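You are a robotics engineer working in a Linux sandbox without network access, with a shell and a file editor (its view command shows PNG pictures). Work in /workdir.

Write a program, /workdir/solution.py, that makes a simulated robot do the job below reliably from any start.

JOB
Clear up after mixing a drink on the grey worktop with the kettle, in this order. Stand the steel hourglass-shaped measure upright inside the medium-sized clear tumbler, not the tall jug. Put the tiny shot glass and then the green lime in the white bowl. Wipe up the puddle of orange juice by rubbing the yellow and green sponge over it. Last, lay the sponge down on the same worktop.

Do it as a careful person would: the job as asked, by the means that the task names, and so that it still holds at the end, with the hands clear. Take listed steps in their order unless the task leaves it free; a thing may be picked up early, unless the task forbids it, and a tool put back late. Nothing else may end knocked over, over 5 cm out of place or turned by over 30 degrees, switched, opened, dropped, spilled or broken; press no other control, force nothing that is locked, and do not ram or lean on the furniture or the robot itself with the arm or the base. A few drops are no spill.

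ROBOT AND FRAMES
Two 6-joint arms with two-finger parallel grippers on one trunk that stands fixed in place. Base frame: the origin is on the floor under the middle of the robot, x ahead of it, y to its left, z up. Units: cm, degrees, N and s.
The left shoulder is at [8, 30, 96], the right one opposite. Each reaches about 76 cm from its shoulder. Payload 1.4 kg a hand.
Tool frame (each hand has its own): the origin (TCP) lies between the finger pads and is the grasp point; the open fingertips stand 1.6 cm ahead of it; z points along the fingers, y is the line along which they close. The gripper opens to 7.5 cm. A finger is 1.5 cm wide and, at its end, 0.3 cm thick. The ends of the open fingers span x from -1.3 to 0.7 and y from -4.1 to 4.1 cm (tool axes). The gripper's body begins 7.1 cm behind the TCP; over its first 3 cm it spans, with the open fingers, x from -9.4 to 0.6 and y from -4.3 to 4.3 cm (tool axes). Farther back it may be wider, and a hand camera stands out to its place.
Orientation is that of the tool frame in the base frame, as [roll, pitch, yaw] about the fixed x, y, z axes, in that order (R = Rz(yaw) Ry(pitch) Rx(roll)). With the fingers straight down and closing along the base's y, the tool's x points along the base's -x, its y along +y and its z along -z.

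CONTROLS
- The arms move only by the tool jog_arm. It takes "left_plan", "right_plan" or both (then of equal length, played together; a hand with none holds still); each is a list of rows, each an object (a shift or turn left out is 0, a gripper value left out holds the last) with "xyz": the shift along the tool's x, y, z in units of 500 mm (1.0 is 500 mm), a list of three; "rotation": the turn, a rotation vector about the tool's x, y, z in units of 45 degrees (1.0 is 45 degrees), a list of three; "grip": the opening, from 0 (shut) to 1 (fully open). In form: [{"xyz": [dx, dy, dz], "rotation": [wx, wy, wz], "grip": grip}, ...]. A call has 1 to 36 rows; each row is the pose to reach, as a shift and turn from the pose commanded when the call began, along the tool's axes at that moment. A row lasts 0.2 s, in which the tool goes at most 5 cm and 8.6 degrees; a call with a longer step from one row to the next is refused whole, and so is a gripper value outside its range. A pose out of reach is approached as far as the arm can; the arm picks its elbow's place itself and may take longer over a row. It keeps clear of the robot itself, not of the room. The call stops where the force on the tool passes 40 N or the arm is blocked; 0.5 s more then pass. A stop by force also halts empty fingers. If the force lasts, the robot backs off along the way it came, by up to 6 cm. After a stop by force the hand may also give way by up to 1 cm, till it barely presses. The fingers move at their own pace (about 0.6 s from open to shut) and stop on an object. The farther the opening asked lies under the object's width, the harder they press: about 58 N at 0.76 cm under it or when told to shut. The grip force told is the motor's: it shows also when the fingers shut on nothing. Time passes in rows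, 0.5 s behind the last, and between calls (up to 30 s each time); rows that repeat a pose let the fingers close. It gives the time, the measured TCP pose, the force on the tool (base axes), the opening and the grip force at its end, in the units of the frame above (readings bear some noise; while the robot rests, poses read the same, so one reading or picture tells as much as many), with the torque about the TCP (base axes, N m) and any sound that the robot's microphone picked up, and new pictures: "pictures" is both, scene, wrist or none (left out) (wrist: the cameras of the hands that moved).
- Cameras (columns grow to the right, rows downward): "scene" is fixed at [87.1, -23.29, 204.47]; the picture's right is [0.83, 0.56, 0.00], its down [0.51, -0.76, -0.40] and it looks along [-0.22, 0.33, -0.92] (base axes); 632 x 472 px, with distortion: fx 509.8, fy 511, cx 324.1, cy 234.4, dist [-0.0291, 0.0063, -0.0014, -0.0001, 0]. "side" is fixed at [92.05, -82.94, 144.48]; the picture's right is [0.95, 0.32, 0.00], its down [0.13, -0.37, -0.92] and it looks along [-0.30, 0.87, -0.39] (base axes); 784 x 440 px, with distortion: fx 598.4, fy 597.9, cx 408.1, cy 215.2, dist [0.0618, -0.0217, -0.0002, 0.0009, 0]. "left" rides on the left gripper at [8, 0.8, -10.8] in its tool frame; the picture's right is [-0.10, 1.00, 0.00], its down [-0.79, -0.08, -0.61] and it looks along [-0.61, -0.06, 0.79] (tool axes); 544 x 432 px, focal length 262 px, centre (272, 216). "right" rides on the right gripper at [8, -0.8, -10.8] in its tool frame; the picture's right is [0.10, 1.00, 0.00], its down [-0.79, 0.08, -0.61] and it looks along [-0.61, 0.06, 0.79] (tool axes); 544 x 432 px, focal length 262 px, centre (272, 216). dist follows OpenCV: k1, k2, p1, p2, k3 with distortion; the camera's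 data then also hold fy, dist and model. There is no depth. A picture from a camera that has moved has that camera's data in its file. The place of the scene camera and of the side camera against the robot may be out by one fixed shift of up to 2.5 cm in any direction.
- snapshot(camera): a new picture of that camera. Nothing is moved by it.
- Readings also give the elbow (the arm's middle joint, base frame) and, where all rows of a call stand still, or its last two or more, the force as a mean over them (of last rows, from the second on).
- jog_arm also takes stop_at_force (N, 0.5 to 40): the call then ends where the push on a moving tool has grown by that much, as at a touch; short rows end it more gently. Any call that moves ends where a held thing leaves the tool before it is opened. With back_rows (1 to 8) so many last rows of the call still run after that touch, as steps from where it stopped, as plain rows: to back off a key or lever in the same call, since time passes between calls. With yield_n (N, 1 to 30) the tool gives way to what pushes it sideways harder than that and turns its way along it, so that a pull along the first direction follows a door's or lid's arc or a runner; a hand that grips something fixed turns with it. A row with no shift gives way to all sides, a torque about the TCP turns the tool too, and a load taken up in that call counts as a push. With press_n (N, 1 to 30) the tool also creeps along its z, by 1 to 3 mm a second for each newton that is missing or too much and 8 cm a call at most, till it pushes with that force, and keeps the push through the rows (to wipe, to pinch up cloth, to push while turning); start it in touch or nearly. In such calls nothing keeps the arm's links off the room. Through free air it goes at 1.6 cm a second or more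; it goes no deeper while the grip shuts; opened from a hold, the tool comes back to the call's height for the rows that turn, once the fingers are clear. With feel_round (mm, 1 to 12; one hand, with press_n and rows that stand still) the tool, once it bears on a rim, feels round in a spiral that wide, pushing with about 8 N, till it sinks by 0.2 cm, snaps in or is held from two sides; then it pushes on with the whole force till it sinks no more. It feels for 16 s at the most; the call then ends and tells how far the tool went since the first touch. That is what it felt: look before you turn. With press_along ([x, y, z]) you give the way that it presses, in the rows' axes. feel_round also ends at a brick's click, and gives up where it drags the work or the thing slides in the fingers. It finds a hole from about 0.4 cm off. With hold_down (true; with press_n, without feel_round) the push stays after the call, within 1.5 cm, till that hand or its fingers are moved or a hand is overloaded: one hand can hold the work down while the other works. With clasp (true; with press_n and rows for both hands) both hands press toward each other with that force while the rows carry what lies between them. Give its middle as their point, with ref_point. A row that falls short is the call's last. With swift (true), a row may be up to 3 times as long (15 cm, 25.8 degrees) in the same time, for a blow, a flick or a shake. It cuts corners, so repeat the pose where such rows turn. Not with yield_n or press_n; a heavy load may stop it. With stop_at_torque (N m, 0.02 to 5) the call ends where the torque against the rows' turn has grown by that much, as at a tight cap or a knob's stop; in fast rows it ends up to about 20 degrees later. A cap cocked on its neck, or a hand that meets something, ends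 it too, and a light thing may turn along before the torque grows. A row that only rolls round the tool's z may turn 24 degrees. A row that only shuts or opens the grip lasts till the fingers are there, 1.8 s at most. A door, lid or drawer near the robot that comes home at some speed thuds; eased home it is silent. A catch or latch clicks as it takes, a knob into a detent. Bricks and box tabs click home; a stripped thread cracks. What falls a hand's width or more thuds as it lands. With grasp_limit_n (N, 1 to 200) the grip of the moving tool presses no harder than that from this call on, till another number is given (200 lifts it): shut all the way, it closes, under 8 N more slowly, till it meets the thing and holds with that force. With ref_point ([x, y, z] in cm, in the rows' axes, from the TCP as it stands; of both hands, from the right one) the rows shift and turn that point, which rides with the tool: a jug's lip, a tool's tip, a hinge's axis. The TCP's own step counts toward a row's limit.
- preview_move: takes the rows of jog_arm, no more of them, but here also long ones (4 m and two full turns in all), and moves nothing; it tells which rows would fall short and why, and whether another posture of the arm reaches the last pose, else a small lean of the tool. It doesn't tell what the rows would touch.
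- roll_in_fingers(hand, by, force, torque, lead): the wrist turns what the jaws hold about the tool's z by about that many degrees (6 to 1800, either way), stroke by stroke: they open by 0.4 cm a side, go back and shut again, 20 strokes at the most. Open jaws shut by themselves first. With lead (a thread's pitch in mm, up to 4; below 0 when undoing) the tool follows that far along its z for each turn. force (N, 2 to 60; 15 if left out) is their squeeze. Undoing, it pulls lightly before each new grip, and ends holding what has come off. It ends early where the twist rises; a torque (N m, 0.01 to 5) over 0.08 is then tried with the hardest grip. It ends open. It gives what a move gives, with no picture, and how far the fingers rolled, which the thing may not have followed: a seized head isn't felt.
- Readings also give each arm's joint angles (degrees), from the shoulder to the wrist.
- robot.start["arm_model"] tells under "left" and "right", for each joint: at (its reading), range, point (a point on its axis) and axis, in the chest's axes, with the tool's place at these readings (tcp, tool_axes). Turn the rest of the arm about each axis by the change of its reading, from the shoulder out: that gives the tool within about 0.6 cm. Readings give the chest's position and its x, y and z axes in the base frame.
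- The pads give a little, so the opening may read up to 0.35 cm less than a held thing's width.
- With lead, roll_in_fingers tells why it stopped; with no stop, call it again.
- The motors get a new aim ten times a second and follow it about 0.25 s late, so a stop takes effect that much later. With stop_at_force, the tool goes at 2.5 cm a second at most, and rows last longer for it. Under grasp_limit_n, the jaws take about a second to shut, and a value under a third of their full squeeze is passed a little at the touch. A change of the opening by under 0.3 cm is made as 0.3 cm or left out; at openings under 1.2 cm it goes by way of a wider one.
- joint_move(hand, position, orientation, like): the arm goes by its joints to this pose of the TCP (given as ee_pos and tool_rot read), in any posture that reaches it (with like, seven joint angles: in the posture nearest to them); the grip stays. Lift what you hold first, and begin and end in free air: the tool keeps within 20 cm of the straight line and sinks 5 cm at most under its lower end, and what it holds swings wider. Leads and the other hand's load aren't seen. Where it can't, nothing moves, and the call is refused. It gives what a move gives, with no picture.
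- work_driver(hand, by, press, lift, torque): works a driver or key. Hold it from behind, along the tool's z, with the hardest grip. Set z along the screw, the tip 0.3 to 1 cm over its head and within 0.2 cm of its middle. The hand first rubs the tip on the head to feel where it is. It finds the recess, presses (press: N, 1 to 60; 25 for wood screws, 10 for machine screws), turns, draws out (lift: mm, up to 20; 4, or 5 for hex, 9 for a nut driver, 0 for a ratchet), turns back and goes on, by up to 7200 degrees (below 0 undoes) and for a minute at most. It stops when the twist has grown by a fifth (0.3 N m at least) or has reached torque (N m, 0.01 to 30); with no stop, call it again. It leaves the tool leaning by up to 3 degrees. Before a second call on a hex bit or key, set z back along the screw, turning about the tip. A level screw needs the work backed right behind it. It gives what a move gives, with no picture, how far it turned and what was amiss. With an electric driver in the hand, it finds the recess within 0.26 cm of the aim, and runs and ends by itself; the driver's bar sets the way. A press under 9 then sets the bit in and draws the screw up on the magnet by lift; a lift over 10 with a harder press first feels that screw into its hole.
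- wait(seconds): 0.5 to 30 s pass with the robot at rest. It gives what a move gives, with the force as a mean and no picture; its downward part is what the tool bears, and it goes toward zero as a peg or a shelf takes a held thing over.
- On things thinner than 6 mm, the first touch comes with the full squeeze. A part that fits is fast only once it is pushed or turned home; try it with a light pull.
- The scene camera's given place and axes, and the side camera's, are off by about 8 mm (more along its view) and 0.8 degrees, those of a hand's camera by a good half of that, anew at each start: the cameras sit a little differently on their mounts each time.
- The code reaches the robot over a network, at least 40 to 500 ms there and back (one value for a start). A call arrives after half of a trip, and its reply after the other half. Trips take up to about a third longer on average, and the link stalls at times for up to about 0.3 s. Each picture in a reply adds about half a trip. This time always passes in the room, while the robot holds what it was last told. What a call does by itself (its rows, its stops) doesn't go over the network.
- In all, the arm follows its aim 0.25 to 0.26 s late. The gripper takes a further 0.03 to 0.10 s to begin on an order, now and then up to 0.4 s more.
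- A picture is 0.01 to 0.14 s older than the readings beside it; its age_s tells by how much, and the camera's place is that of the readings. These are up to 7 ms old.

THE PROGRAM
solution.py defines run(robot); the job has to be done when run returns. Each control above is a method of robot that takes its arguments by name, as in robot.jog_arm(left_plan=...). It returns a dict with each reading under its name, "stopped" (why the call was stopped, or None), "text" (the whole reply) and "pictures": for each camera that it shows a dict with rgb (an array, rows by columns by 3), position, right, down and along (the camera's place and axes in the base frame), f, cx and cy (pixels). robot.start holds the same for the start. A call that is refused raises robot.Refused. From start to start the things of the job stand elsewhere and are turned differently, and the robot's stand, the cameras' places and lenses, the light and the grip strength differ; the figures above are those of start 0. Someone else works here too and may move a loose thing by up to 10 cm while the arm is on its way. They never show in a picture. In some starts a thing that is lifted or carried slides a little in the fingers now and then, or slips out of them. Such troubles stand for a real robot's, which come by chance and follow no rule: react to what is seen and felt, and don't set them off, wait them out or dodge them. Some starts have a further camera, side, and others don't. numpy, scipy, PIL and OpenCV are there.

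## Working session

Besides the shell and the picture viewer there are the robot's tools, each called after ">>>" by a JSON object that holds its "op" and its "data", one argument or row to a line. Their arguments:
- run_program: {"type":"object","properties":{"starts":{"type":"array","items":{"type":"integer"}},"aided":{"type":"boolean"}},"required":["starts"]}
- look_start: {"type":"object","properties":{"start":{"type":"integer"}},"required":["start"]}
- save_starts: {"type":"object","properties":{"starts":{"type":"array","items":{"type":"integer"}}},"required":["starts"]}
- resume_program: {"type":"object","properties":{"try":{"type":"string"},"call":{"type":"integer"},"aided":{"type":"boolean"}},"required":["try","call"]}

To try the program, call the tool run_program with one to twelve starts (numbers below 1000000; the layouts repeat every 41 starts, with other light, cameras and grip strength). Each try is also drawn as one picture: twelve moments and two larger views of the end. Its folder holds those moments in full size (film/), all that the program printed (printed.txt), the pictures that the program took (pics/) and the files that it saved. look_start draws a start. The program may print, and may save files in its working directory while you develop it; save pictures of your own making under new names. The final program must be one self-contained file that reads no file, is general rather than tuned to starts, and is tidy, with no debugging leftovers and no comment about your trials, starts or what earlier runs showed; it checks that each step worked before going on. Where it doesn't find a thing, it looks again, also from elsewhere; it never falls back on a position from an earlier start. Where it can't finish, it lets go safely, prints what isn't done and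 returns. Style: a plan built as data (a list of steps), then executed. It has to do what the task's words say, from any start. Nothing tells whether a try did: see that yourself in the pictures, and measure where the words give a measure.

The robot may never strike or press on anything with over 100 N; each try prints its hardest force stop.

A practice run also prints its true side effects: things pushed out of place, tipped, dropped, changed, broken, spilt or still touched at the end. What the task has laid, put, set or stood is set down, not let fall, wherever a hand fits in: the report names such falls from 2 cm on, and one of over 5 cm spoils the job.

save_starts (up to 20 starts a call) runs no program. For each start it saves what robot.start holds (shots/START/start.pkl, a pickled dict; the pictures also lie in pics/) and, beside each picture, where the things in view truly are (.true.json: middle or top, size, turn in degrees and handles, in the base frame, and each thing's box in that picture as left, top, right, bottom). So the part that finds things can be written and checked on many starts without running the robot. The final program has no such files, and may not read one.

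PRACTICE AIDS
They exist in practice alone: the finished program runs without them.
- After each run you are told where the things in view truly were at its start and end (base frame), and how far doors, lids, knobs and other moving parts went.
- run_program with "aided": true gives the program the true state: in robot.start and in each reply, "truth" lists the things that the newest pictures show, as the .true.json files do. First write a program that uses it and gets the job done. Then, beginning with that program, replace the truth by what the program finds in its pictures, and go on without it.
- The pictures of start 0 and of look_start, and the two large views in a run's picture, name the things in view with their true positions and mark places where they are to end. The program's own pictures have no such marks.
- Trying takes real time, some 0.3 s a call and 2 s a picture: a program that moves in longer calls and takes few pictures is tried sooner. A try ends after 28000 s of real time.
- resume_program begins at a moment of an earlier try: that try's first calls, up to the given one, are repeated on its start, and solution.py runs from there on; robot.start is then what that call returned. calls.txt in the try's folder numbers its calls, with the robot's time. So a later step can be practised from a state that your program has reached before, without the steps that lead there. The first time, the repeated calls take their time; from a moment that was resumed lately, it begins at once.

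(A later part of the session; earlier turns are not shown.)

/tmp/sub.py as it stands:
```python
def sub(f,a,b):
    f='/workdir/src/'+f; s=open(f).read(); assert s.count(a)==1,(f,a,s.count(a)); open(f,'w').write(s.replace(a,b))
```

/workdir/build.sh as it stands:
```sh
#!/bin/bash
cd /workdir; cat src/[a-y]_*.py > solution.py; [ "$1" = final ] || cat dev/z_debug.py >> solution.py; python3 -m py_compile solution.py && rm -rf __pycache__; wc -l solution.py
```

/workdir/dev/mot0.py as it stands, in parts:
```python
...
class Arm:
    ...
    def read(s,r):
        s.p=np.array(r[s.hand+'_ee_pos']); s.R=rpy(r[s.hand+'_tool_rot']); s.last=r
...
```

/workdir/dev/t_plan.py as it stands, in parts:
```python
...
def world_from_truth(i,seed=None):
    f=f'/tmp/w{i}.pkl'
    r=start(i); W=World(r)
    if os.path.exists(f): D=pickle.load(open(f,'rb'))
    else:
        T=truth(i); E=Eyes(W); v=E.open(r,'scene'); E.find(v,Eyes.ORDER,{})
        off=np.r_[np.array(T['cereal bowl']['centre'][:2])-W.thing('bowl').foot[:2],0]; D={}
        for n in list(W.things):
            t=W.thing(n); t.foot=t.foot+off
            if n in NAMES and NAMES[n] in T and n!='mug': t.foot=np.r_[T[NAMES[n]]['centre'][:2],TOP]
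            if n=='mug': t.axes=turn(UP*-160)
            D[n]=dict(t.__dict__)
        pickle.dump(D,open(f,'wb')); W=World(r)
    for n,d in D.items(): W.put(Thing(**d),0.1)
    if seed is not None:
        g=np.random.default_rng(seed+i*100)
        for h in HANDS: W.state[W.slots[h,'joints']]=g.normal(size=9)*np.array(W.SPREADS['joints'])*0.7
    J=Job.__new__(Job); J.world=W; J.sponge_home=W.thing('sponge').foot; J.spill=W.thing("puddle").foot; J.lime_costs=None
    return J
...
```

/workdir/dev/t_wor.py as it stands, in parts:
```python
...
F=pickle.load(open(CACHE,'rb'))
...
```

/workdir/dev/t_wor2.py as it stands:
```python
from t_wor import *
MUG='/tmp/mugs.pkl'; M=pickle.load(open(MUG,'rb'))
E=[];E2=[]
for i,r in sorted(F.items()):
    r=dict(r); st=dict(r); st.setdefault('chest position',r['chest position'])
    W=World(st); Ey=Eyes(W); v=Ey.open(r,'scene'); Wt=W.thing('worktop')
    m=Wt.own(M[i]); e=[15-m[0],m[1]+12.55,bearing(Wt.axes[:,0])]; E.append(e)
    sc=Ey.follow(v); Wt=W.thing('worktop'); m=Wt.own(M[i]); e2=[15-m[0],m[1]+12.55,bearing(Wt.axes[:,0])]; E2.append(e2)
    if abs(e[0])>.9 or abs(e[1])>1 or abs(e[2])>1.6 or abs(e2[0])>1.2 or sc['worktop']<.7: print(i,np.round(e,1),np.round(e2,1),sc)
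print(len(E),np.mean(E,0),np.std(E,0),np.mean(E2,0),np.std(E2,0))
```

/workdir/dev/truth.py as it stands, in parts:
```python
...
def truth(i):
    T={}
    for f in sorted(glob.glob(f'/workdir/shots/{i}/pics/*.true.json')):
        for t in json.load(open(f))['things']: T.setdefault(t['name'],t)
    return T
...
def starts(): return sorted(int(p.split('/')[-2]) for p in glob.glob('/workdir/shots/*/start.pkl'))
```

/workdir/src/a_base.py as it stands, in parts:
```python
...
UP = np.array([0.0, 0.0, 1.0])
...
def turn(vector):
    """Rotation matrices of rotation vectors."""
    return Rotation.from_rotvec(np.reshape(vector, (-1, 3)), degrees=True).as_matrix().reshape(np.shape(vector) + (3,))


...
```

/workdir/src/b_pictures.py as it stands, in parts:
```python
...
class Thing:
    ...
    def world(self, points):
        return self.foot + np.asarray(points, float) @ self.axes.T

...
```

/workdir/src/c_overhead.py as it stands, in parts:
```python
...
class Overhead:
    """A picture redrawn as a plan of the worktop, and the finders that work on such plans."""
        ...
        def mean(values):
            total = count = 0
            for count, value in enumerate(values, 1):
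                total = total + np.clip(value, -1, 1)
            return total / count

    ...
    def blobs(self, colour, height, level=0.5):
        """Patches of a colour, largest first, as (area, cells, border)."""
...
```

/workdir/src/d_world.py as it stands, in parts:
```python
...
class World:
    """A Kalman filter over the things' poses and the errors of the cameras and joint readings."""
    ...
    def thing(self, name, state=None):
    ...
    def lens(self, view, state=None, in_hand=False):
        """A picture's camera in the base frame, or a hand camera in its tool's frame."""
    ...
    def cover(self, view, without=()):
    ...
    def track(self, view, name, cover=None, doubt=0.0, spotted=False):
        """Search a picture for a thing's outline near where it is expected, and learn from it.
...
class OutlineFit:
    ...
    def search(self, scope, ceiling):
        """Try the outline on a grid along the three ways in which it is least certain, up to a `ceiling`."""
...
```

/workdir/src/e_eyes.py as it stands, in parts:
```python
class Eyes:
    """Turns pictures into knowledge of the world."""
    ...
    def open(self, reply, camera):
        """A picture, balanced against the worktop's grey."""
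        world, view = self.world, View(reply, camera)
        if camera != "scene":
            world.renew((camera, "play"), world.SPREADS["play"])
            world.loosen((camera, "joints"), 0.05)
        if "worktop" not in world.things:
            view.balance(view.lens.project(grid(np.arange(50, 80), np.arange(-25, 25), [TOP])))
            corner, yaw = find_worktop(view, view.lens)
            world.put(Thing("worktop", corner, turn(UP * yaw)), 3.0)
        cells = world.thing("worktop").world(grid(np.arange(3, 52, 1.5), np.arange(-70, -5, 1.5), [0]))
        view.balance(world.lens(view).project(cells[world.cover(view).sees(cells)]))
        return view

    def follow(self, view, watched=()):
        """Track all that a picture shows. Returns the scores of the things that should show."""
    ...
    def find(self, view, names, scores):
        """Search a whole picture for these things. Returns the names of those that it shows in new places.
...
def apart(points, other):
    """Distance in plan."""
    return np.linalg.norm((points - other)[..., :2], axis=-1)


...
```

```bash
cd /tmp; cat > e6.py <<'E'
from sub import sub
sub('e_eyes.py','''turn(UP * yaw)), 3.0)
''','''turn(UP * yaw)), 3.0)
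            world.track(view, "worktop", world.cover(view), spotted=True)
''')
E
python3 e6.py; cd /workdir/dev; python3 t_wor2.py; cat > t_first.py <<'E'
from t_wor import *
for i,r in sorted(F.items())[int(sys.argv[1])::2]:
    W=World(r); Ey=Eyes(W); v=Ey.open(r,'scene'); Ey.follow(v); Ey.find(v,list(Eyes.ORDER),{})
    T=truth(i%41); mug=W.thing('mug').foot if 'mug' in W.things else np.zeros(3); bad=[n for n in Eyes.ORDER if n not in W.things]
    import re
    logs=sorted(glob.glob(f'/workdir/runs/*_start{i}/log.txt'))
    line=next((l for l in open(logs[-1]) if 'FIND' in l),'') if logs else ''
    for n in Eyes.ORDER:
        m=re.search(n[:3]+r'\[([-\d.]+) ([-\d.]+)',line)
        if m and n in W.things:
            d=apart(W.thing(n).foot,np.array([float(m[1]),float(m[2]),0]))
            if d>1.8: bad.append((n,W.thing(n).foot.round(1),m[0]))
    if bad: print(i,bad,flush=True)
print('done')
E
export MALLOC_TRIM_THRESHOLD_=2000000000 MALLOC_MMAP_THRESHOLD_=2000000000; (python3 t_first.py 0 & python3 t_first.py 1; wait)
```

```text
0 [-0.2  0.1  0. ] [-0.2  0.2  0. ] {'worktop': 0.5388511419296265}
6 [ 0.1  0.4 -0. ] [ 0.1  0.9 -0.1] {'worktop': 0.6236936450004578}
9 [ 0.1  0.2 -0.9] [-0.   0.4 -1. ] {'worktop': 0.6600464582443237}
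10 [-0.3  0.  -0.8] [-0.3  0.1 -0.8] {'worktop': 0.6194018125534058}
12 [-1.1  0.7  0.1] [-1.5  0.7  0.1] {'worktop': 0.8410906791687012}
13 [ 0.1  0.3 -0.3] [ 0.1  0.2 -0.3] {'worktop': 0.6479206085205078}
18 [-0.3  0.2 -0.4] [-0.1  0.1 -0.4] {'worktop': 0.6228073835372925}
19 [ 0.  -0.3 -0.6] [-0.  -0.5 -0.6] {'worktop': 0.5143534541130066}
24 [-0.2  0.3  0.5] [-0.2  0.4  0.5] {'worktop': 0.695310652256012}
28 [-0.4  2.   0.3] [-0.3  1.4  0.3] {'worktop': 0.7741799354553223}
29 [-0.1  0.6 -0.8] [-0.1  0.5 -0.8] {'worktop': 0.6030676960945129}
30 [ 0.4  0.5 -0.5] [ 0.5  0.9 -0.5] {'worktop': 0.6446718573570251}
33 [ 0.4  1.  -0.3] [ 0.7  1.2 -0.2] {'worktop': 0.7898713946342468}
34 [-0.   1.1  0. ] [-0.2  1.5 -0. ] {'worktop': 0.6865106225013733}
36 [ 0.  -0.4  0.7] [ 0.1 -0.4  0.7] {'worktop': 0.5721444487571716}
38 [-0.1  0.  -0.2] [-0.   0.  -0.2] {'worktop': 0.6713340282440186}
47 [-0.3  0.2  0.1] [-0.3  0.2  0.1] {'worktop': 0.6338812708854675}
49 [-0.1 -0.1  0.4] [-0.1  0.   0.4] {'worktop': 0.6863572001457214}
50 [-0.2 -2.2 -0.2] [-0.3 -2.5 -0.2] {'worktop': 0.7612958550453186}
52 [ 0.5  0.2 -0.4] [ 0.9  0.2 -0.3] {'worktop': 0.6146876811981201}
57 [-0.5  1.3  0.3] [-0.4  1.5  0.3] {'worktop': 0.8172130584716797}
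58 [-0.2  0.1  0.2] [-0.2  0.2  0.2] {'worktop': 0.6908820271492004}
72 [-0.7  0.  -0.7] [-0.8 -0.1 -0.7] {'worktop': 0.6604558229446411}
74 [-0.5 -0.6 -0.4] [-0.5 -0.9 -0.4] {'worktop': 0.66117262840271}
76 [-0.2 -0.4  0.3] [-0.3 -0.4  0.3] {'worktop': 0.658837616443634}
89 [ 0.4 -0.5  1.4] [ 0.6 -0.7  1.4] {'worktop': 0.6008167266845703}
91 [-0.   0.3 -0.6] [ 0.1  0.5 -0.6] {'worktop': 0.6989678144454956}
81 [0.1  0.14 0.01] [0.36 0.55 0.49] [0.13 0.17 0.01] [0.44 0.64 0.49]
1 [('mug', array([47.4, 52.8, 91. ]), 'mug[45.5 52.8')]
6 [('puddle', array([46.2, -5.9, 91. ]), 'pud[44.7 -4.6'), ('sponge', array([ 42.8, -19.3,  91. ]), 'spo[41.4 -17.8'), ('bowl', array([ 59.1, -16.5,  91. ]), 'bow[57.5 -15.1'), ('kettle', array([71.9, 31.2, 91. ]), 'ket[70.4 32.2'), ('shot glass', array([56.7,  0.2, 91. ]), 'sho[55.2 1.3')]
12 [('sponge', array([ 42.7, -19.5,  91. ]), 'spo[43.2 -21.5')]
13 [('kettle', array([72.3, 26.2, 91. ]), 'ket[70.2 26.4'), ('mug', array([50.6, 30.8, 91. ]), 'mug[48.7 30.6'), ('tumbler', array([69.1,  3.3, 91. ]), 'tum[67.2 3.2')]
15 [('kettle', array([68.9, 32. , 91. ]), 'ket[67.4 33.1')]
18 [('puddle', array([55.4, -9.9, 91. ]), 'pud[53.9 -8.3'), ('lime', array([49.5,  3. , 91. ]), 'lim[48.1 4.3'), ('sponge', array([ 54. , -21.5,  91. ]), 'spo[52.5 -19.6'), ('bowl', array([ 68.8, -19.6,  91. ]), 'bow[66.9 -17.6'), ('tumbler', array([64.5,  6.1, 91. ]), 'tum[63.0 7.3'), ('shot glass', array([65.4, -4.4, 91. ]), 'sho[63.8 -2.9')]
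20 [('measure', array([41.5, 19.5, 91. ]), 'mea[40.6 21.8')]
22 [('mug', array([50.1, 44.8, 91. ]), 'mug[48.2 44.2'), ('shot glass', array([67.6, 17.4, 91. ]), 'sho[65.6 16.8')]
33 [('puddle', array([46.,  4., 91.]), 'pud[44.2 4.4'), ('lime', array([40.7, 14.5, 91. ]), 'lim[39.0 15.0')]
34 [('sponge', array([ 48.8, -33.2,  91. ]), 'spo[48.6 -31.3'), ('kettle', array([75.3, 23.8, 91. ]), 'ket[74.5 25.5')]
38 [('shot glass', array([68. ,  7.5, 91. ]), 'sho[66.2 7.7')]
42 [('bowl', array([60.2,  3.6, 91. ]), 'bow[58.6 4.4')]
49 [('measure', array([42.4, 13.8, 91. ]), 'mea[83.8 39.0')]
50 [('puddle', array([56.1,  7.3, 91. ]), 'pud[55.0 4.9'), ('lime', array([49.8, 19.9, 91. ]), 'lim[48.8 17.6'), ('sponge', array([ 51.2, -11.8,  91. ]), 'spo[50.3 -14.1'), ('bowl', array([69.1, -2.2, 91. ]), 'bow[68.1 -4.4'), ('kettle', array([81.5, 43.9, 91. ]), 'ket[80.4 41.5'), ('mug', array([60.3, 46.7, 91. ]), 'mug[59.2 44.4'), ('tumbler', array([78.2, 19.4, 91. ]), 'tum[77.1 17.2'), ('shot glass', array([65. ,  9.2, 91. ]), 'sho[64.0 7.1'), ('measure', array([59.4, 27.5, 91. ]), 'mea[58.4 25.3')]
53 ['sponge']
55 [('puddle', array([46.8,  3.6, 91. ]), 'pud[44.7 4.5'), ('lime', array([39.7, 14.9, 91. ]), 'lim[37.7 15.6'), ('sponge', array([44.2, -9. , 91. ]), 'spo[42.2 -8.1'), ('bowl', array([58.6, -4.5, 91. ]), 'bow[56.5 -3.6'), ('kettle', array([71.6, 40.3, 91. ]), 'ket[69.8 41.2'), ('tumbler', array([58.1, 25.7, 91. ]), 'tum[56.1 26.3'), ('shot glass', array([56.3, 14.2, 91. ]), 'sho[54.3 14.9'), ('measure', array([43.5, 27.9, 91. ]), 'mea[41.7 28.6')]
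89 [('puddle', array([46.1,  5.3, 91. ]), 'pud[44.2 4.9'), ('lime', array([36. , 19.8, 91. ]), 'lim[34.2 19.1'), ('sponge', array([ 44.8, -11.1,  91. ]), 'spo[43.0 -11.2'), ('bowl', array([60.9, -3.4, 91. ]), 'bow[58.9 -3.6'), ('kettle', array([70.9, 43.2, 91. ]), 'ket[68.8 42.5'), ('mug', array([48.5, 45.9, 91. ]), 'mug[46.4 45.2'), ('tumbler', array([51.3, 21. , 91. ]), 'tum[49.4 20.3'), ('shot glass', array([60.8, 19.2, 91. ]), 'sho[58.7 18.5'), ('measure', array([45. , 33.2, 91. ]), 'mea[43.1 32.2')]
done
done
```

```bash
cd /tmp; cat > e7.py <<'E'
from sub import sub
sub('e_eyes.py','''turn(UP * yaw)), 3.0)
            world.track(view, "worktop", world.cover(view), spotted=True)
''','''turn(UP * yaw)), 3.0)
''')
E
python3 e7.py; cd /workdir/dev; cat > t_first2.py <<'E'
import sys,glob
from t_wor import *
if len(sys.argv)>1:
    for _f in sorted(glob.glob(sys.argv[1]+'/[a-y]_*.py')): exec(compile(open(_f).read(),_f,'exec'))
E=[]
for i in starts():
    r=F[i]; W=World(r); Ey=Eyes(W); v=Ey.open(r,'scene'); s=Ey.follow(v); Ey.find(v,['lime','bowl'],{})
    T=truth(i)
    if 'bowl' in W.things and 'cereal bowl' in T: E.append(np.r_[(W.thing('bowl').foot-T['cereal bowl']['centre'])[:2],s['worktop']])
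print(sys.argv[1:],len(E),np.mean(E,0),np.std(E,0),abs(np.array(E)).max(0))
E
export MALLOC_TRIM_THRESHOLD_=2000000000 MALLOC_MMAP_THRESHOLD_=2000000000; (python3 t_first2.py /tmp/src_026 & python3 t_first2.py; wait); python3 - <<'E'
from t_wor import *
r=F[53]; W=World(r); Ey=Eyes(W); v=Ey.open(r,'scene'); s=Ey.follow(v); print(Ey.find(v,['sponge'],{})); P=Overhead(v,W.lens(v),W.thing('worktop')); print([(b[0],b[1].mean(0)) for b in P.blobs('green',3.2)][:3])
E
grep -m2 FIND ../runs/025_start53/log.txt | cut -c1-330
```

```text
[] 39 [-0.22  0.01  0.77] [0.85 0.81 0.05] [2.03 1.96 0.84]
['/tmp/src_026'] 39 [-0.94  0.01  0.77] [1.06 0.99 0.06] [3.04 2.31 0.85]
[]
[]
  #2 scene FIND ['puddle', 'lime', 'sponge', 'bowl', 'kettle', 'mug', 'tumbler', 'shot glass', 'measure'] -> pud[45.2 -5.1 91.0] lim[40.5 8.7 91.0] spo[42.8 -22.3 91.0] bow[57.3 -13.7 91.0] ket[69.8 32.2 91.0] mug[48.3 34.4 91.0] tum[54.6 19.9 91.0] sho[61.4 3.5 91.0] mea[45.4 18.8 91.0] 
  #13 scene FIND ['measure'] -> mea[37.5 22.8 91.0] 
```

```bash
cd /workdir; ./build.sh
```

```text
2038 solution.py
```

>>> {"op": "run_program", "data": {
  "starts": [78,79,80,82,83,84,85,86,90,92,93,94]
}}

```text
start 78: the program ran to its end; ended at 263 s after 124 calls; force stops 0; side effects: none; picture: runs/028_start78/film.png
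truly, at the start (base frame, cm): spirit measure middle [54.8, 22.0, 95.4], turned -47.0 degrees; tumbler top [71.6, 5.9, 92.5], turned 49.0 degrees; shot glass middle [61.0, 1.3, 94.0], turned -134.0 degrees; cereal bowl middle [64.0, -15.0, 94.4], turned 0.0 degrees; lime middle [48.9, 6.8, 93.4]; sponge middle [47.5, -19.3, 92.6]; left wet bar worktop top [70.8, 8.1, 91.0], turned -90.0 degrees; mug middle [53.0, 33.0, 95.7], turned -160.0 degrees; kettle switch middle [66.3, 25.3, 94.8], turned to 0.0 degrees (shut 0.0, open 14.0); top wet bar drawer middle [64.5, 13.8, 78.7], slid to 0.0 (shut 0.0, open 47.5)
truly, at the end (base frame, cm): spirit measure middle [70.8, 5.9, 96.9], turned -56.0 degrees; tumbler top [71.6, 5.9, 92.5], turned 49.0 degrees; shot glass middle [66.4, -14.9, 94.9], turned -118.0 degrees; cereal bowl middle [64.4, -15.0, 94.4], turned 1.0 degrees; lime middle [62.2, -16.3, 94.6]; sponge middle [49.1, -21.3, 92.6]; left wet bar worktop top [70.8, 8.1, 91.0], turned -90.0 degrees; mug middle [53.0, 33.0, 95.7], turned -160.0 degrees; kettle switch middle [66.3, 25.3, 94.8], turned to 0.0 degrees (shut 0.0, open 14.0)
truly, parts that move: kettle switch turns from 0 (shut) to 14 (open) degrees: 0 at the start, 0 to 0 on the way, 0 at the end; top wet bar drawer slides from 0 (shut) to 475 (open) mm: 0 at the start, 0 to 0 on the way, 0 at the end; kettle lid turns from 0 (shut) to 82 (open) degrees: -0 at the start, -0 to -0 on the way, -0 at the end; second wet bar drawer slides from 0 (shut) to 475 (open) mm: 0 at the start, 0 to 0 on the way, 0 at the end

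start 79: the program ran to its end; ended at 283 s after 129 calls; force stops 0; side effects: none; picture: runs/028_start79/film.png
truly, at the start (base frame, cm): spirit measure middle [53.0, 25.4, 95.4], turned 176.0 degrees; tumbler top [54.8, 16.3, 92.5], turned 14.0 degrees; shot glass middle [66.4, 7.2, 94.0], turned 102.0 degrees; cereal bowl middle [59.0, -10.0, 94.4], turned 0.0 degrees; lime middle [39.3, 14.4, 93.4]; sponge middle [44.9, -15.3, 92.6]; left wet bar worktop top [65.8, 13.1, 91.0], turned -90.0 degrees; mug middle [48.0, 38.0, 95.7], turned -160.0 degrees; whisky tumbler middle [54.8, 16.3, 95.4], turned 14.0 degrees; top wet bar drawer middle [59.5, 18.8, 78.7], slid to 0.0 (shut 0.0, open 47.5); kettle switch middle [61.3, 30.3, 94.8], turned to 0.0 degrees (shut 0.0, open 14.0); second wet bar drawer middle [59.5, 18.8, 64.1], slid to 0.0 (shut 0.0, open 47.5); kettle base middle [71.0, 35.8, 92.1], turned -90.0 degrees; kettle middle [71.0, 32.7, 102.4], turned -90.0 degrees
truly, at the end (base frame, cm): spirit measure middle [55.3, 16.3, 96.9], turned 158.0 degrees; tumbler top [54.8, 16.3, 92.5], turned 14.0 degrees; shot glass middle [57.3, -8.8, 94.9], turned 75.0 degrees; cereal bowl middle [59.0, -10.0, 94.4], turned 0.0 degrees; lime middle [61.6, -10.5, 94.7]; sponge middle [43.7, -16.1, 92.6]; left wet bar worktop top [65.8, 13.1, 91.0], turned -90.0 degrees; mug middle [48.0, 38.0, 95.7], turned -160.0 degrees; whisky tumbler middle [54.8, 16.3, 95.4], turned 14.0 degrees; kettle switch middle [61.3, 30.3, 94.8], turned to 0.0 degrees (shut 0.0, open 14.0); kettle lid middle [71.1, 35.5, 112.5], turned to -0.0 degrees (shut 0.0, open 82.0)
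truly, parts that move: top wet bar drawer slides from 0 (shut) to 475 (open) mm: 0 at the start, 0 to 0 on the way, 0 at the end; kettle switch turns from 0 (shut) to 14 (open) degrees: 0 at the start, 0 to 0 on the way, 0 at the end; second wet bar drawer slides from 0 (shut) to 475 (open) mm: 0 at the start, 0 to 0 on the way, 0 at the end; kettle lid turns from 0 (shut) to 82 (open) degrees: -0 at the start, -0 to -0 on the way, -0 at the end

start 80: the program ran to its end; ended at 306 s after 142 calls; force stops 0; side effects: none; picture: runs/028_start80/film.png
truly, at the start (base frame, cm): spirit measure middle [38.0, 21.1, 95.4], turned 6.0 degrees; tumbler top [55.5, 26.0, 92.5], turned 0.0 degrees; shot glass middle [56.3, 6.5, 94.0], turned 86.0 degrees; cereal bowl middle [59.0, -5.0, 94.4], turned 0.0 degrees; lime middle [39.2, 13.0, 93.4]; sponge middle [41.3, -8.6, 92.6]; left wet bar worktop top [65.8, 18.1, 91.0], turned -90.0 degrees; mug middle [48.0, 43.0, 95.7], turned -160.0 degrees; whisky tumbler middle [55.5, 26.0, 95.4], turned 0.0 degrees; kettle switch middle [61.3, 35.3, 94.8], turned to 0.0 degrees (shut 0.0, open 14.0); top wet bar drawer middle [59.5, 23.8, 78.7], slid to 0.0 (shut 0.0, open 47.5); second wet bar drawer middle [59.5, 23.8, 64.1], slid to 0.0 (shut 0.0, open 47.5); kettle base middle [71.0, 40.8, 92.1], turned -90.0 degrees; kettle middle [71.0, 37.7, 102.4], turned -90.0 degrees
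truly, at the end (base frame, cm): spirit measure middle [55.8, 26.4, 96.9], turned 13.0 degrees; tumbler top [55.6, 26.1, 92.5], turned 1.0 degrees; shot glass middle [57.5, -6.5, 95.0], turned 67.0 degrees; cereal bowl middle [59.0, -5.0, 94.4], turned 0.0 degrees; lime middle [61.8, -3.9, 95.1]; sponge middle [44.3, -11.0, 92.6]; left wet bar worktop top [65.8, 18.1, 91.0], turned -90.0 degrees; mug middle [48.0, 43.0, 95.7], turned -160.0 degrees; whisky tumbler middle [55.6, 26.1, 95.4], turned 1.0 degrees; kettle switch middle [61.3, 35.3, 94.8], turned to 0.0 degrees (shut 0.0, open 14.0); kettle lid middle [71.1, 40.5, 112.5], turned to -0.0 degrees (shut 0.0, open 82.0)
truly, parts that move: kettle switch turns from 0 (shut) to 14 (open) degrees: 0 at the start, 0 to 0 on the way, 0 at the end; top wet bar drawer slides from 0 (shut) to 475 (open) mm: 0 at the start, 0 to 0 on the way, 0 at the end; second wet bar drawer slides from 0 (shut) to 475 (open) mm: 0 at the start, 0 to 0 on the way, 0 at the end; kettle lid turns from 0 (shut) to 82 (open) degrees: -0 at the start, -0 to -0 on the way, -0 at the end
put the shot glass in the bowl: the shot glass is not where it was

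start 82: the program ran to its end; ended at 475 s after 170 calls; force stops 0; side effects: sponge was laid on the spill, not wiped over it; picture: runs/028_start82/film.png
truly, at the start (base frame, cm): spirit measure middle [67.4, 23.8, 95.4], turned 40.0 degrees; tumbler top [70.9, 10.4, 92.5], turned 79.0 degrees; shot glass middle [80.2, 15.2, 94.0], turned -80.0 degrees; cereal bowl middle [72.3, -9.9, 94.4], turned -77.0 degrees; lime middle [51.6, 11.6, 93.4]; sponge middle [52.6, -15.7, 92.6]; left wet bar worktop top [80.8, 13.1, 91.0], turned -90.0 degrees; mug middle [63.0, 38.0, 95.7], turned -160.0 degrees; whisky tumbler middle [70.9, 10.4, 95.4], turned 79.0 degrees; kettle switch middle [76.3, 30.3, 94.8], turned to 0.0 degrees (shut 0.0, open 14.0); top wet bar drawer middle [74.5, 18.8, 78.7], slid to 0.0 (shut 0.0, open 47.5); second wet bar drawer middle [74.5, 18.8, 64.1], slid to 0.0 (shut 0.0, open 47.5)
truly, at the end (base frame, cm): spirit measure middle [70.9, 10.4, 96.9], turned 31.0 degrees; tumbler top [70.9, 10.4, 92.5], turned 79.0 degrees; shot glass middle [80.2, 15.2, 94.0], turned -80.0 degrees; cereal bowl middle [72.3, -9.9, 94.4], turned -77.0 degrees; lime middle [51.6, 11.6, 93.4]; sponge middle [52.6, -15.7, 92.6]; left wet bar worktop top [80.8, 13.1, 91.0], turned -90.0 degrees; mug middle [63.0, 38.0, 95.7], turned -160.0 degrees
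truly, parts that move: kettle switch turns from 0 (shut) to 14 (open) degrees: 0 at the start, 0 to 0 on the way, 0 at the end; top wet bar drawer slides from 0 (shut) to 475 (open) mm: 0 at the start, 0 to 0 on the way, 0 at the end; second wet bar drawer slides from 0 (shut) to 475 (open) mm: 0 at the start, 0 to 0 on the way, 0 at the end; kettle lid turns from 0 (shut) to 82 (open) degrees: -0 at the start, -0 to -0 on the way, -0 at the end
put the shot glass in the bowl: the shot glass cannot be reached
put the shot glass in the bowl: the shot glass cannot be reached
put the shot glass in the bowl: the shot glass cannot be reached
put the shot glass in the bowl: the shot glass cannot be reached
put the shot glass in the bowl: the shot glass cannot be reached
put the shot glass in the bowl: the shot glass cannot be reached
put the shot glass in the bowl: the shot glass cannot be reached
put the shot glass in the bowl: the shot glass cannot be reached
put the shot glass in the bowl: the shot glass cannot be reached
put the shot glass in the bowl: the shot glass cannot be reached
Not done: put the shot glass in the bowl
Not done: put the lime in the bowl
Not done: wipe up the puddle
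Not done: lay the sponge on the worktop

start 83: the program ran to its end; ended at 279 s after 124 calls; force stops 0; side effects: none; picture: runs/028_start83/film.png
truly, at the start (base frame, cm): spirit measure middle [49.5, 41.4, 95.4], turned 78.0 degrees; tumbler top [54.1, 28.0, 92.5], turned -91.0 degrees; shot glass middle [55.7, 19.2, 94.0], turned -24.0 degrees; cereal bowl middle [59.0, 5.0, 94.4], turned 0.0 degrees; lime middle [37.7, 30.1, 93.4]; sponge middle [44.3, -1.8, 92.6]; left wet bar worktop top [65.8, 28.1, 91.0], turned -90.0 degrees; mug middle [48.0, 53.0, 95.7], turned -160.0 degrees; whisky tumbler middle [54.1, 28.0, 95.4], turned -91.0 degrees; kettle switch middle [61.3, 45.3, 94.8], turned to 0.0 degrees (shut 0.0, open 14.0); plug middle [89.2, -20.2, 92.6], turned -90.0 degrees; tap lever middle [89.8, -45.2, 98.2], turned to 0.0 degrees (shut 0.0, open 40.0); top wet bar drawer middle [59.5, 33.8, 78.7], slid to 0.0 (shut 0.0, open 47.5)
truly, at the end (base frame, cm): spirit measure middle [54.3, 28.3, 96.9], turned 60.0 degrees; tumbler top [54.1, 28.0, 92.5], turned -91.0 degrees; shot glass middle [57.4, 6.1, 94.9], turned -82.0 degrees; cereal bowl middle [59.0, 5.0, 94.4], turned 0.0 degrees; lime middle [61.5, 3.6, 94.6]; sponge middle [43.7, -0.2, 92.6]; left wet bar worktop top [65.8, 28.1, 91.0], turned -90.0 degrees; whisky tumbler middle [54.1, 28.0, 95.4], turned -91.0 degrees; mug middle [48.0, 53.0, 95.7], turned -160.0 degrees; kettle switch middle [61.3, 45.3, 94.8], turned to 0.0 degrees (shut 0.0, open 14.0)
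truly, parts that move: kettle switch turns from 0 (shut) to 14 (open) degrees: 0 at the start, 0 to 0 on the way, 0 at the end; tap lever turns from 0 (shut) to 40 (open) degrees: 0 at the start, 0 to 0 on the way, 0 at the end; top wet bar drawer slides from 0 (shut) to 475 (open) mm: 0 at the start, 0 to 0 on the way, 0 at the end; tap spout turns from 0 (shut) to 60 (open) degrees: 0 at the start, 0 to 0 on the way, 0 at the end; kettle lid turns from 0 (shut) to 82 (open) degrees: -0 at the start, -0 to -0 on the way, -0 at the end; second wet bar drawer slides from 0 (shut) to 475 (open) mm: 0 at the start, 0 to 0 on the way, 0 at the end

start 84: the program ran to its end; ended at 256 s after 122 calls; force stops 0; side effects: none; picture: runs/028_start84/film.png
truly, at the start (base frame, cm): spirit measure middle [43.9, 14.8, 95.4], turned 17.0 degrees; tumbler top [54.2, 14.9, 92.5], turned -2.0 degrees; shot glass middle [63.2, 7.2, 94.0], turned -153.0 degrees; cereal bowl middle [59.0, -15.0, 94.4], turned 0.0 degrees; lime middle [51.9, 5.6, 93.4]; sponge middle [40.9, -27.6, 92.6]; left wet bar worktop top [65.8, 8.1, 91.0], turned -90.0 degrees; mug middle [48.0, 33.0, 95.7], turned -160.0 degrees; whisky tumbler middle [54.2, 14.9, 95.4], turned -2.0 degrees; kettle switch middle [61.3, 25.3, 94.8], turned to 0.0 degrees (shut 0.0, open 14.0); top wet bar drawer middle [59.5, 13.8, 78.7], slid to 0.0 (shut 0.0, open 47.5); second wet bar drawer middle [59.5, 13.8, 64.1], slid to 0.0 (shut 0.0, open 47.5); kettle base middle [71.0, 30.8, 92.1], turned -90.0 degrees; kettle middle [71.0, 27.7, 102.4], turned -90.0 degrees
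truly, at the end (base frame, cm): spirit measure middle [54.8, 14.9, 96.9], turned 15.0 degrees; tumbler top [54.2, 14.9, 92.5], turned -2.0 degrees; shot glass middle [60.2, -13.4, 94.9], turned -172.0 degrees; cereal bowl middle [59.0, -15.0, 94.4], turned 0.0 degrees; lime middle [57.6, -17.5, 94.9]; sponge middle [43.9, -21.4, 92.6]; left wet bar worktop top [65.8, 8.1, 91.0], turned -90.0 degrees; mug middle [48.0, 33.0, 95.7], turned -160.0 degrees; whisky tumbler middle [54.2, 14.9, 95.4], turned -2.0 degrees; kettle switch middle [61.3, 25.3, 94.8], turned to 0.0 degrees (shut 0.0, open 14.0); kettle lid middle [71.1, 30.5, 112.5], turned to -0.0 degrees (shut 0.0, open 82.0)
truly, parts that move: kettle switch turns from 0 (shut) to 14 (open) degrees: 0 at the start, 0 to 0 on the way, 0 at the end; top wet bar drawer slides from 0 (shut) to 475 (open) mm: 0 at the start, 0 to 0 on the way, 0 at the end; second wet bar drawer slides from 0 (shut) to 475 (open) mm: 0 at the start, 0 to 0 on the way, 0 at the end; kettle lid turns from 0 (shut) to 82 (open) degrees: -0 at the start, -0 to -0 on the way, -0 at the end

start 85: the program ran to its end; ended at 285 s after 124 calls; force stops 0; side effects: none; picture: runs/028_start85/film.png
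truly, at the start (base frame, cm): spirit measure middle [44.7, 31.0, 95.4], turned 140.0 degrees; tumbler top [50.6, 22.2, 92.5], turned -172.0 degrees; shot glass middle [58.0, 12.9, 94.0], turned -169.0 degrees; cereal bowl middle [60.0, -4.4, 94.4], turned -11.0 degrees; lime middle [39.1, 13.3, 93.4]; sponge middle [39.5, -19.4, 92.6]; left wet bar worktop top [65.8, 18.1, 91.0], turned -90.0 degrees; mug middle [48.0, 43.0, 95.7], turned -160.0 degrees; whisky tumbler middle [50.6, 22.2, 95.4], turned -172.0 degrees; kettle switch middle [61.3, 35.3, 94.8], turned to 0.0 degrees (shut 0.0, open 14.0)
truly, at the end (base frame, cm): spirit measure middle [50.6, 22.2, 96.9], turned 131.0 degrees; tumbler top [50.6, 22.2, 92.5], turned -172.0 degrees; shot glass middle [58.2, -4.4, 94.8], turned 131.0 degrees; cereal bowl middle [60.0, -4.4, 94.4], turned -11.0 degrees; lime middle [62.7, -3.9, 94.5]; sponge middle [43.8, -10.9, 92.6]; left wet bar worktop top [65.8, 18.1, 91.0], turned -90.0 degrees; whisky tumbler middle [50.6, 22.2, 95.4], turned -172.0 degrees; mug middle [48.0, 43.0, 95.7], turned -160.0 degrees; kettle switch middle [61.3, 35.3, 94.8], turned to 0.0 degrees (shut 0.0, open 14.0)
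truly, parts that move: kettle switch turns from 0 (shut) to 14 (open) degrees: 0 at the start, 0 to 0 on the way, 0 at the end; top wet bar drawer slides from 0 (shut) to 475 (open) mm: 0 at the start, 0 to 0 on the way, 0 at the end; kettle lid turns from 0 (shut) to 82 (open) degrees: -0 at the start, -0 to -0 on the way, -0 at the end; second wet bar drawer slides from 0 (shut) to 475 (open) mm: 0 at the start, 0 to 0 on the way, 0 at the end

start 86: the program ran to its end; ended at 350 s after 144 calls; force stops 0; side effects: none; picture: runs/028_start86/film.png
truly, at the start (base frame, cm): spirit measure middle [41.1, 28.7, 95.4], turned 120.0 degrees; tumbler top [51.8, 16.4, 92.5], turned -25.0 degrees; shot glass middle [66.5, 15.6, 94.0], turned -5.0 degrees; cereal bowl middle [59.9, -4.6, 94.4], turned -2.0 degrees; lime middle [38.2, 13.7, 93.4]; sponge middle [43.8, -11.4, 92.6]; left wet bar worktop top [65.8, 18.1, 91.0], turned -90.0 degrees; mug middle [48.0, 43.0, 95.7], turned -160.0 degrees; kettle switch middle [61.3, 35.3, 94.8], turned to 0.0 degrees (shut 0.0, open 14.0); whisky tumbler middle [51.8, 16.4, 95.4], turned -25.0 degrees
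truly, at the end (base frame, cm): spirit measure middle [51.9, 16.2, 96.9], turned 101.0 degrees; tumbler top [51.8, 16.4, 92.5], turned -25.0 degrees; shot glass middle [58.6, -6.5, 95.0], turned -18.0 degrees; cereal bowl middle [59.9, -4.6, 94.4], turned -2.0 degrees; lime middle [62.1, -3.1, 94.9]; sponge middle [43.9, -11.0, 92.6]; left wet bar worktop top [65.8, 18.1, 91.0], turned -90.0 degrees; mug middle [48.0, 43.0, 95.7], turned -160.0 degrees; whisky tumbler middle [51.8, 16.4, 95.4], turned -25.0 degrees; kettle switch middle [61.3, 35.3, 94.8], turned to 0.0 degrees (shut 0.0, open 14.0)
truly, parts that move: kettle switch turns from 0 (shut) to 14 (open) degrees: 0 at the start, 0 to 0 on the way, 0 at the end; top wet bar drawer slides from 0 (shut) to 475 (open) mm: 0 at the start, 0 to 0 on the way, 0 at the end; kettle lid turns from 0 (shut) to 82 (open) degrees: -0 at the start, -0 to -0 on the way, -0 at the end; second wet bar drawer slides from 0 (shut) to 475 (open) mm: 0 at the start, 0 to 0 on the way, 0 at the end
put the shot glass in the bowl: the shot glass is not where it was

start 90: the program ran to its end; ended at 293 s after 120 calls; force stops 0; side effects: none; picture: runs/028_start90/film.png
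truly, at the start (base frame, cm): spirit measure middle [42.4, 13.2, 95.4], turned -166.0 degrees; tumbler top [70.5, 0.2, 92.5], turned 152.0 degrees; shot glass middle [59.2, 7.7, 94.0], turned -55.0 degrees; cereal bowl middle [64.7, -20.0, 94.4], turned 95.0 degrees; lime middle [42.3, -4.2, 93.4]; sponge middle [50.2, -20.3, 92.6]; left wet bar worktop top [70.8, 3.1, 91.0], turned -90.0 degrees; mug middle [53.0, 28.0, 95.7], turned -160.0 degrees; kettle switch middle [66.3, 20.3, 94.8], turned to 0.0 degrees (shut 0.0, open 14.0); top wet bar drawer middle [64.5, 8.8, 78.7], slid to 0.0 (shut 0.0, open 47.5)
truly, at the end (base frame, cm): spirit measure middle [69.6, 0.1, 96.9], turned 168.0 degrees; tumbler top [70.5, 0.2, 92.5], turned 152.0 degrees; shot glass middle [66.9, -20.2, 95.0], turned -69.0 degrees; cereal bowl middle [64.7, -20.0, 94.4], turned 95.0 degrees; lime middle [62.0, -19.9, 94.6]; sponge middle [49.0, -26.3, 92.6]; left wet bar worktop top [70.8, 3.1, 91.0], turned -90.0 degrees; mug middle [53.0, 28.0, 95.7], turned -160.0 degrees; kettle switch middle [66.3, 20.3, 94.8], turned to 0.0 degrees (shut 0.0, open 14.0)
truly, parts that move: kettle switch turns from 0 (shut) to 14 (open) degrees: 0 at the start, 0 to 0 on the way, 0 at the end; top wet bar drawer slides from 0 (shut) to 475 (open) mm: 0 at the start, 0 to 0 on the way, 0 at the end; kettle lid turns from 0 (shut) to 82 (open) degrees: -0 at the start, -0 to -0 on the way, -0 at the end; second wet bar drawer slides from 0 (shut) to 475 (open) mm: 0 at the start, 0 to 0 on the way, 0 at the end

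start 92: the program ran to its end; ended at 284 s after 126 calls; force stops 0; side effects: none; picture: runs/028_start92/film.png
truly, at the start (base frame, cm): spirit measure middle [39.3, 17.6, 95.4], turned 160.0 degrees; tumbler top [54.5, 16.0, 92.5], turned -164.0 degrees; shot glass middle [65.5, 6.5, 94.0], turned -169.0 degrees; cereal bowl middle [59.0, -15.0, 94.4], turned 0.0 degrees; lime middle [40.0, 7.4, 93.4]; sponge middle [39.1, -23.7, 92.6]; left wet bar worktop top [65.8, 8.1, 91.0], turned -90.0 degrees; mug middle [48.0, 33.0, 95.7], turned -160.0 degrees; whisky tumbler middle [54.5, 16.0, 95.4], turned -164.0 degrees; kettle switch middle [61.3, 25.3, 94.8], turned to 0.0 degrees (shut 0.0, open 14.0); top wet bar drawer middle [59.5, 13.8, 78.7], slid to 0.0 (shut 0.0, open 47.5); kettle base middle [71.0, 30.8, 92.1], turned -90.0 degrees; kettle middle [71.0, 27.7, 102.4], turned -90.0 degrees
truly, at the end (base frame, cm): spirit measure middle [54.7, 16.0, 96.9], turned 160.0 degrees; tumbler top [54.5, 16.0, 92.5], turned -164.0 degrees; shot glass middle [57.3, -15.0, 94.9], turned 164.0 degrees; cereal bowl middle [59.3, -14.9, 94.4], turned -1.0 degrees; lime middle [61.9, -14.9, 94.4]; sponge middle [44.0, -21.1, 92.6]; left wet bar worktop top [65.8, 8.1, 91.0], turned -90.0 degrees; mug middle [48.0, 33.0, 95.7], turned -160.0 degrees; whisky tumbler middle [54.5, 16.0, 95.4], turned -164.0 degrees; kettle switch middle [61.3, 25.3, 94.8], turned to 0.0 degrees (shut 0.0, open 14.0); kettle lid middle [71.1, 30.5, 112.5], turned to -0.0 degrees (shut 0.0, open 82.0)
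truly, parts that move: kettle switch turns from 0 (shut) to 14 (open) degrees: 0 at the start, 0 to 0 on the way, 0 at the end; top wet bar drawer slides from 0 (shut) to 475 (open) mm: 0 at the start, 0 to 0 on the way, 0 at the end; kettle lid turns from 0 (shut) to 82 (open) degrees: -0 at the start, -0 to -0 on the way, -0 at the end; second wet bar drawer slides from 0 (shut) to 475 (open) mm: 0 at the start, 0 to 0 on the way, 0 at the end

start 93: the program ran to its end; ended at 286 s after 123 calls; force stops 0; side effects: none; picture: runs/028_start93/film.png
truly, at the start (base frame, cm): spirit measure middle [47.3, 26.7, 95.4], turned -105.0 degrees; tumbler top [65.3, 18.4, 92.5], turned -104.0 degrees; shot glass middle [51.1, 14.4, 94.0], turned 81.0 degrees; cereal bowl middle [59.0, -5.0, 94.4], turned 0.0 degrees; lime middle [37.4, 24.7, 93.4]; sponge middle [42.9, -9.8, 92.6]; left wet bar worktop top [65.8, 18.1, 91.0], turned -90.0 degrees; mug middle [48.0, 43.0, 95.7], turned -160.0 degrees; kettle switch middle [61.3, 35.3, 94.8], turned to 0.0 degrees (shut 0.0, open 14.0); top wet bar drawer middle [59.5, 23.8, 78.7], slid to 0.0 (shut 0.0, open 47.5); second wet bar drawer middle [59.5, 23.8, 64.1], slid to 0.0 (shut 0.0, open 47.5); whisky tumbler middle [65.3, 18.4, 95.4], turned -104.0 degrees; kettle base middle [71.0, 40.8, 92.1], turned -90.0 degrees; kettle middle [71.0, 37.7, 102.4], turned -90.0 degrees
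truly, at the end (base frame, cm): spirit measure middle [65.8, 18.6, 96.9], turned -115.0 degrees; tumbler top [65.4, 18.5, 92.5], turned -103.0 degrees; shot glass middle [57.7, -6.4, 94.9], turned 57.0 degrees; cereal bowl middle [59.0, -5.0, 94.4], turned 0.0 degrees; lime middle [61.3, -3.6, 94.5]; sponge middle [43.9, -10.0, 92.6]; left wet bar worktop top [65.8, 18.1, 91.0], turned -90.0 degrees; mug middle [48.0, 43.0, 95.7], turned -160.0 degrees; kettle switch middle [61.3, 35.3, 94.8], turned to 0.0 degrees (shut 0.0, open 14.0); whisky tumbler middle [65.4, 18.5, 95.4], turned -103.0 degrees
truly, parts that move: kettle switch turns from 0 (shut) to 14 (open) degrees: 0 at the start, 0 to 0 on the way, 0 at the end; top wet bar drawer slides from 0 (shut) to 475 (open) mm: 0 at the start, 0 to 0 on the way, 0 at the end; second wet bar drawer slides from 0 (shut) to 475 (open) mm: 0 at the start, 0 to 0 on the way, 0 at the end; kettle lid turns from 0 (shut) to 82 (open) degrees: -0 at the start, -0 to -0 on the way, -0 at the end

start 94: the program ran to its end; ended at 311 s after 130 calls; force stops 0; side effects: none; picture: runs/028_start94/film.png
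truly, at the start (base frame, cm): spirit measure middle [46.4, 18.1, 95.4], turned -50.0 degrees; tumbler top [55.7, 19.3, 92.5], turned -94.0 degrees; shot glass middle [62.0, 2.4, 94.0], turned -82.0 degrees; cereal bowl middle [57.9, -14.5, 94.4], turned 79.0 degrees; lime middle [41.3, 8.2, 93.4]; sponge middle [43.0, -21.4, 93.3]; left wet bar worktop top [65.8, 8.1, 91.0], turned -90.0 degrees; mug middle [48.0, 33.0, 95.7], turned -160.0 degrees; whisky tumbler middle [55.7, 19.3, 95.4], turned -94.0 degrees; kettle switch middle [61.3, 25.3, 94.8], turned to 0.0 degrees (shut 0.0, open 14.0); top wet bar drawer middle [59.5, 13.8, 78.7], slid to 0.0 (shut 0.0, open 47.5); kettle base middle [71.0, 30.8, 92.1], turned -90.0 degrees; kettle middle [71.0, 27.7, 102.4], turned -90.0 degrees; second wet bar drawer middle [59.5, 13.8, 64.1], slid to 0.0 (shut 0.0, open 47.5)
truly, at the end (base frame, cm): spirit measure middle [55.8, 19.4, 96.9], turned -41.0 degrees; tumbler top [55.7, 19.3, 92.5], turned -94.0 degrees; shot glass middle [60.0, -14.3, 94.9], turned -116.0 degrees; cereal bowl middle [57.9, -14.5, 94.4], turned 79.0 degrees; lime middle [55.2, -15.0, 94.6]; sponge middle [43.9, -21.3, 92.6]; left wet bar worktop top [65.8, 8.1, 91.0], turned -90.0 degrees; mug middle [48.0, 33.0, 95.7], turned -160.0 degrees; whisky tumbler middle [55.7, 19.3, 95.4], turned -94.0 degrees; kettle switch middle [61.3, 25.3, 94.8], turned to 0.0 degrees (shut 0.0, open 14.0); kettle lid middle [71.1, 30.5, 112.5], turned to -0.0 degrees (shut 0.0, open 82.0)
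truly, parts that move: kettle switch turns from 0 (shut) to 14 (open) degrees: 0 at the start, 0 to 0 on the way, 0 at the end; top wet bar drawer slides from 0 (shut) to 475 (open) mm: 0 at the start, 0 to 0 on the way, 0 at the end; second wet bar drawer slides from 0 (shut) to 475 (open) mm: 0 at the start, 0 to 0 on the way, 0 at the end; kettle lid turns from 0 (shut) to 82 (open) degrees: -0 at the start, -0 to -0 on the way, -0 at the end
```

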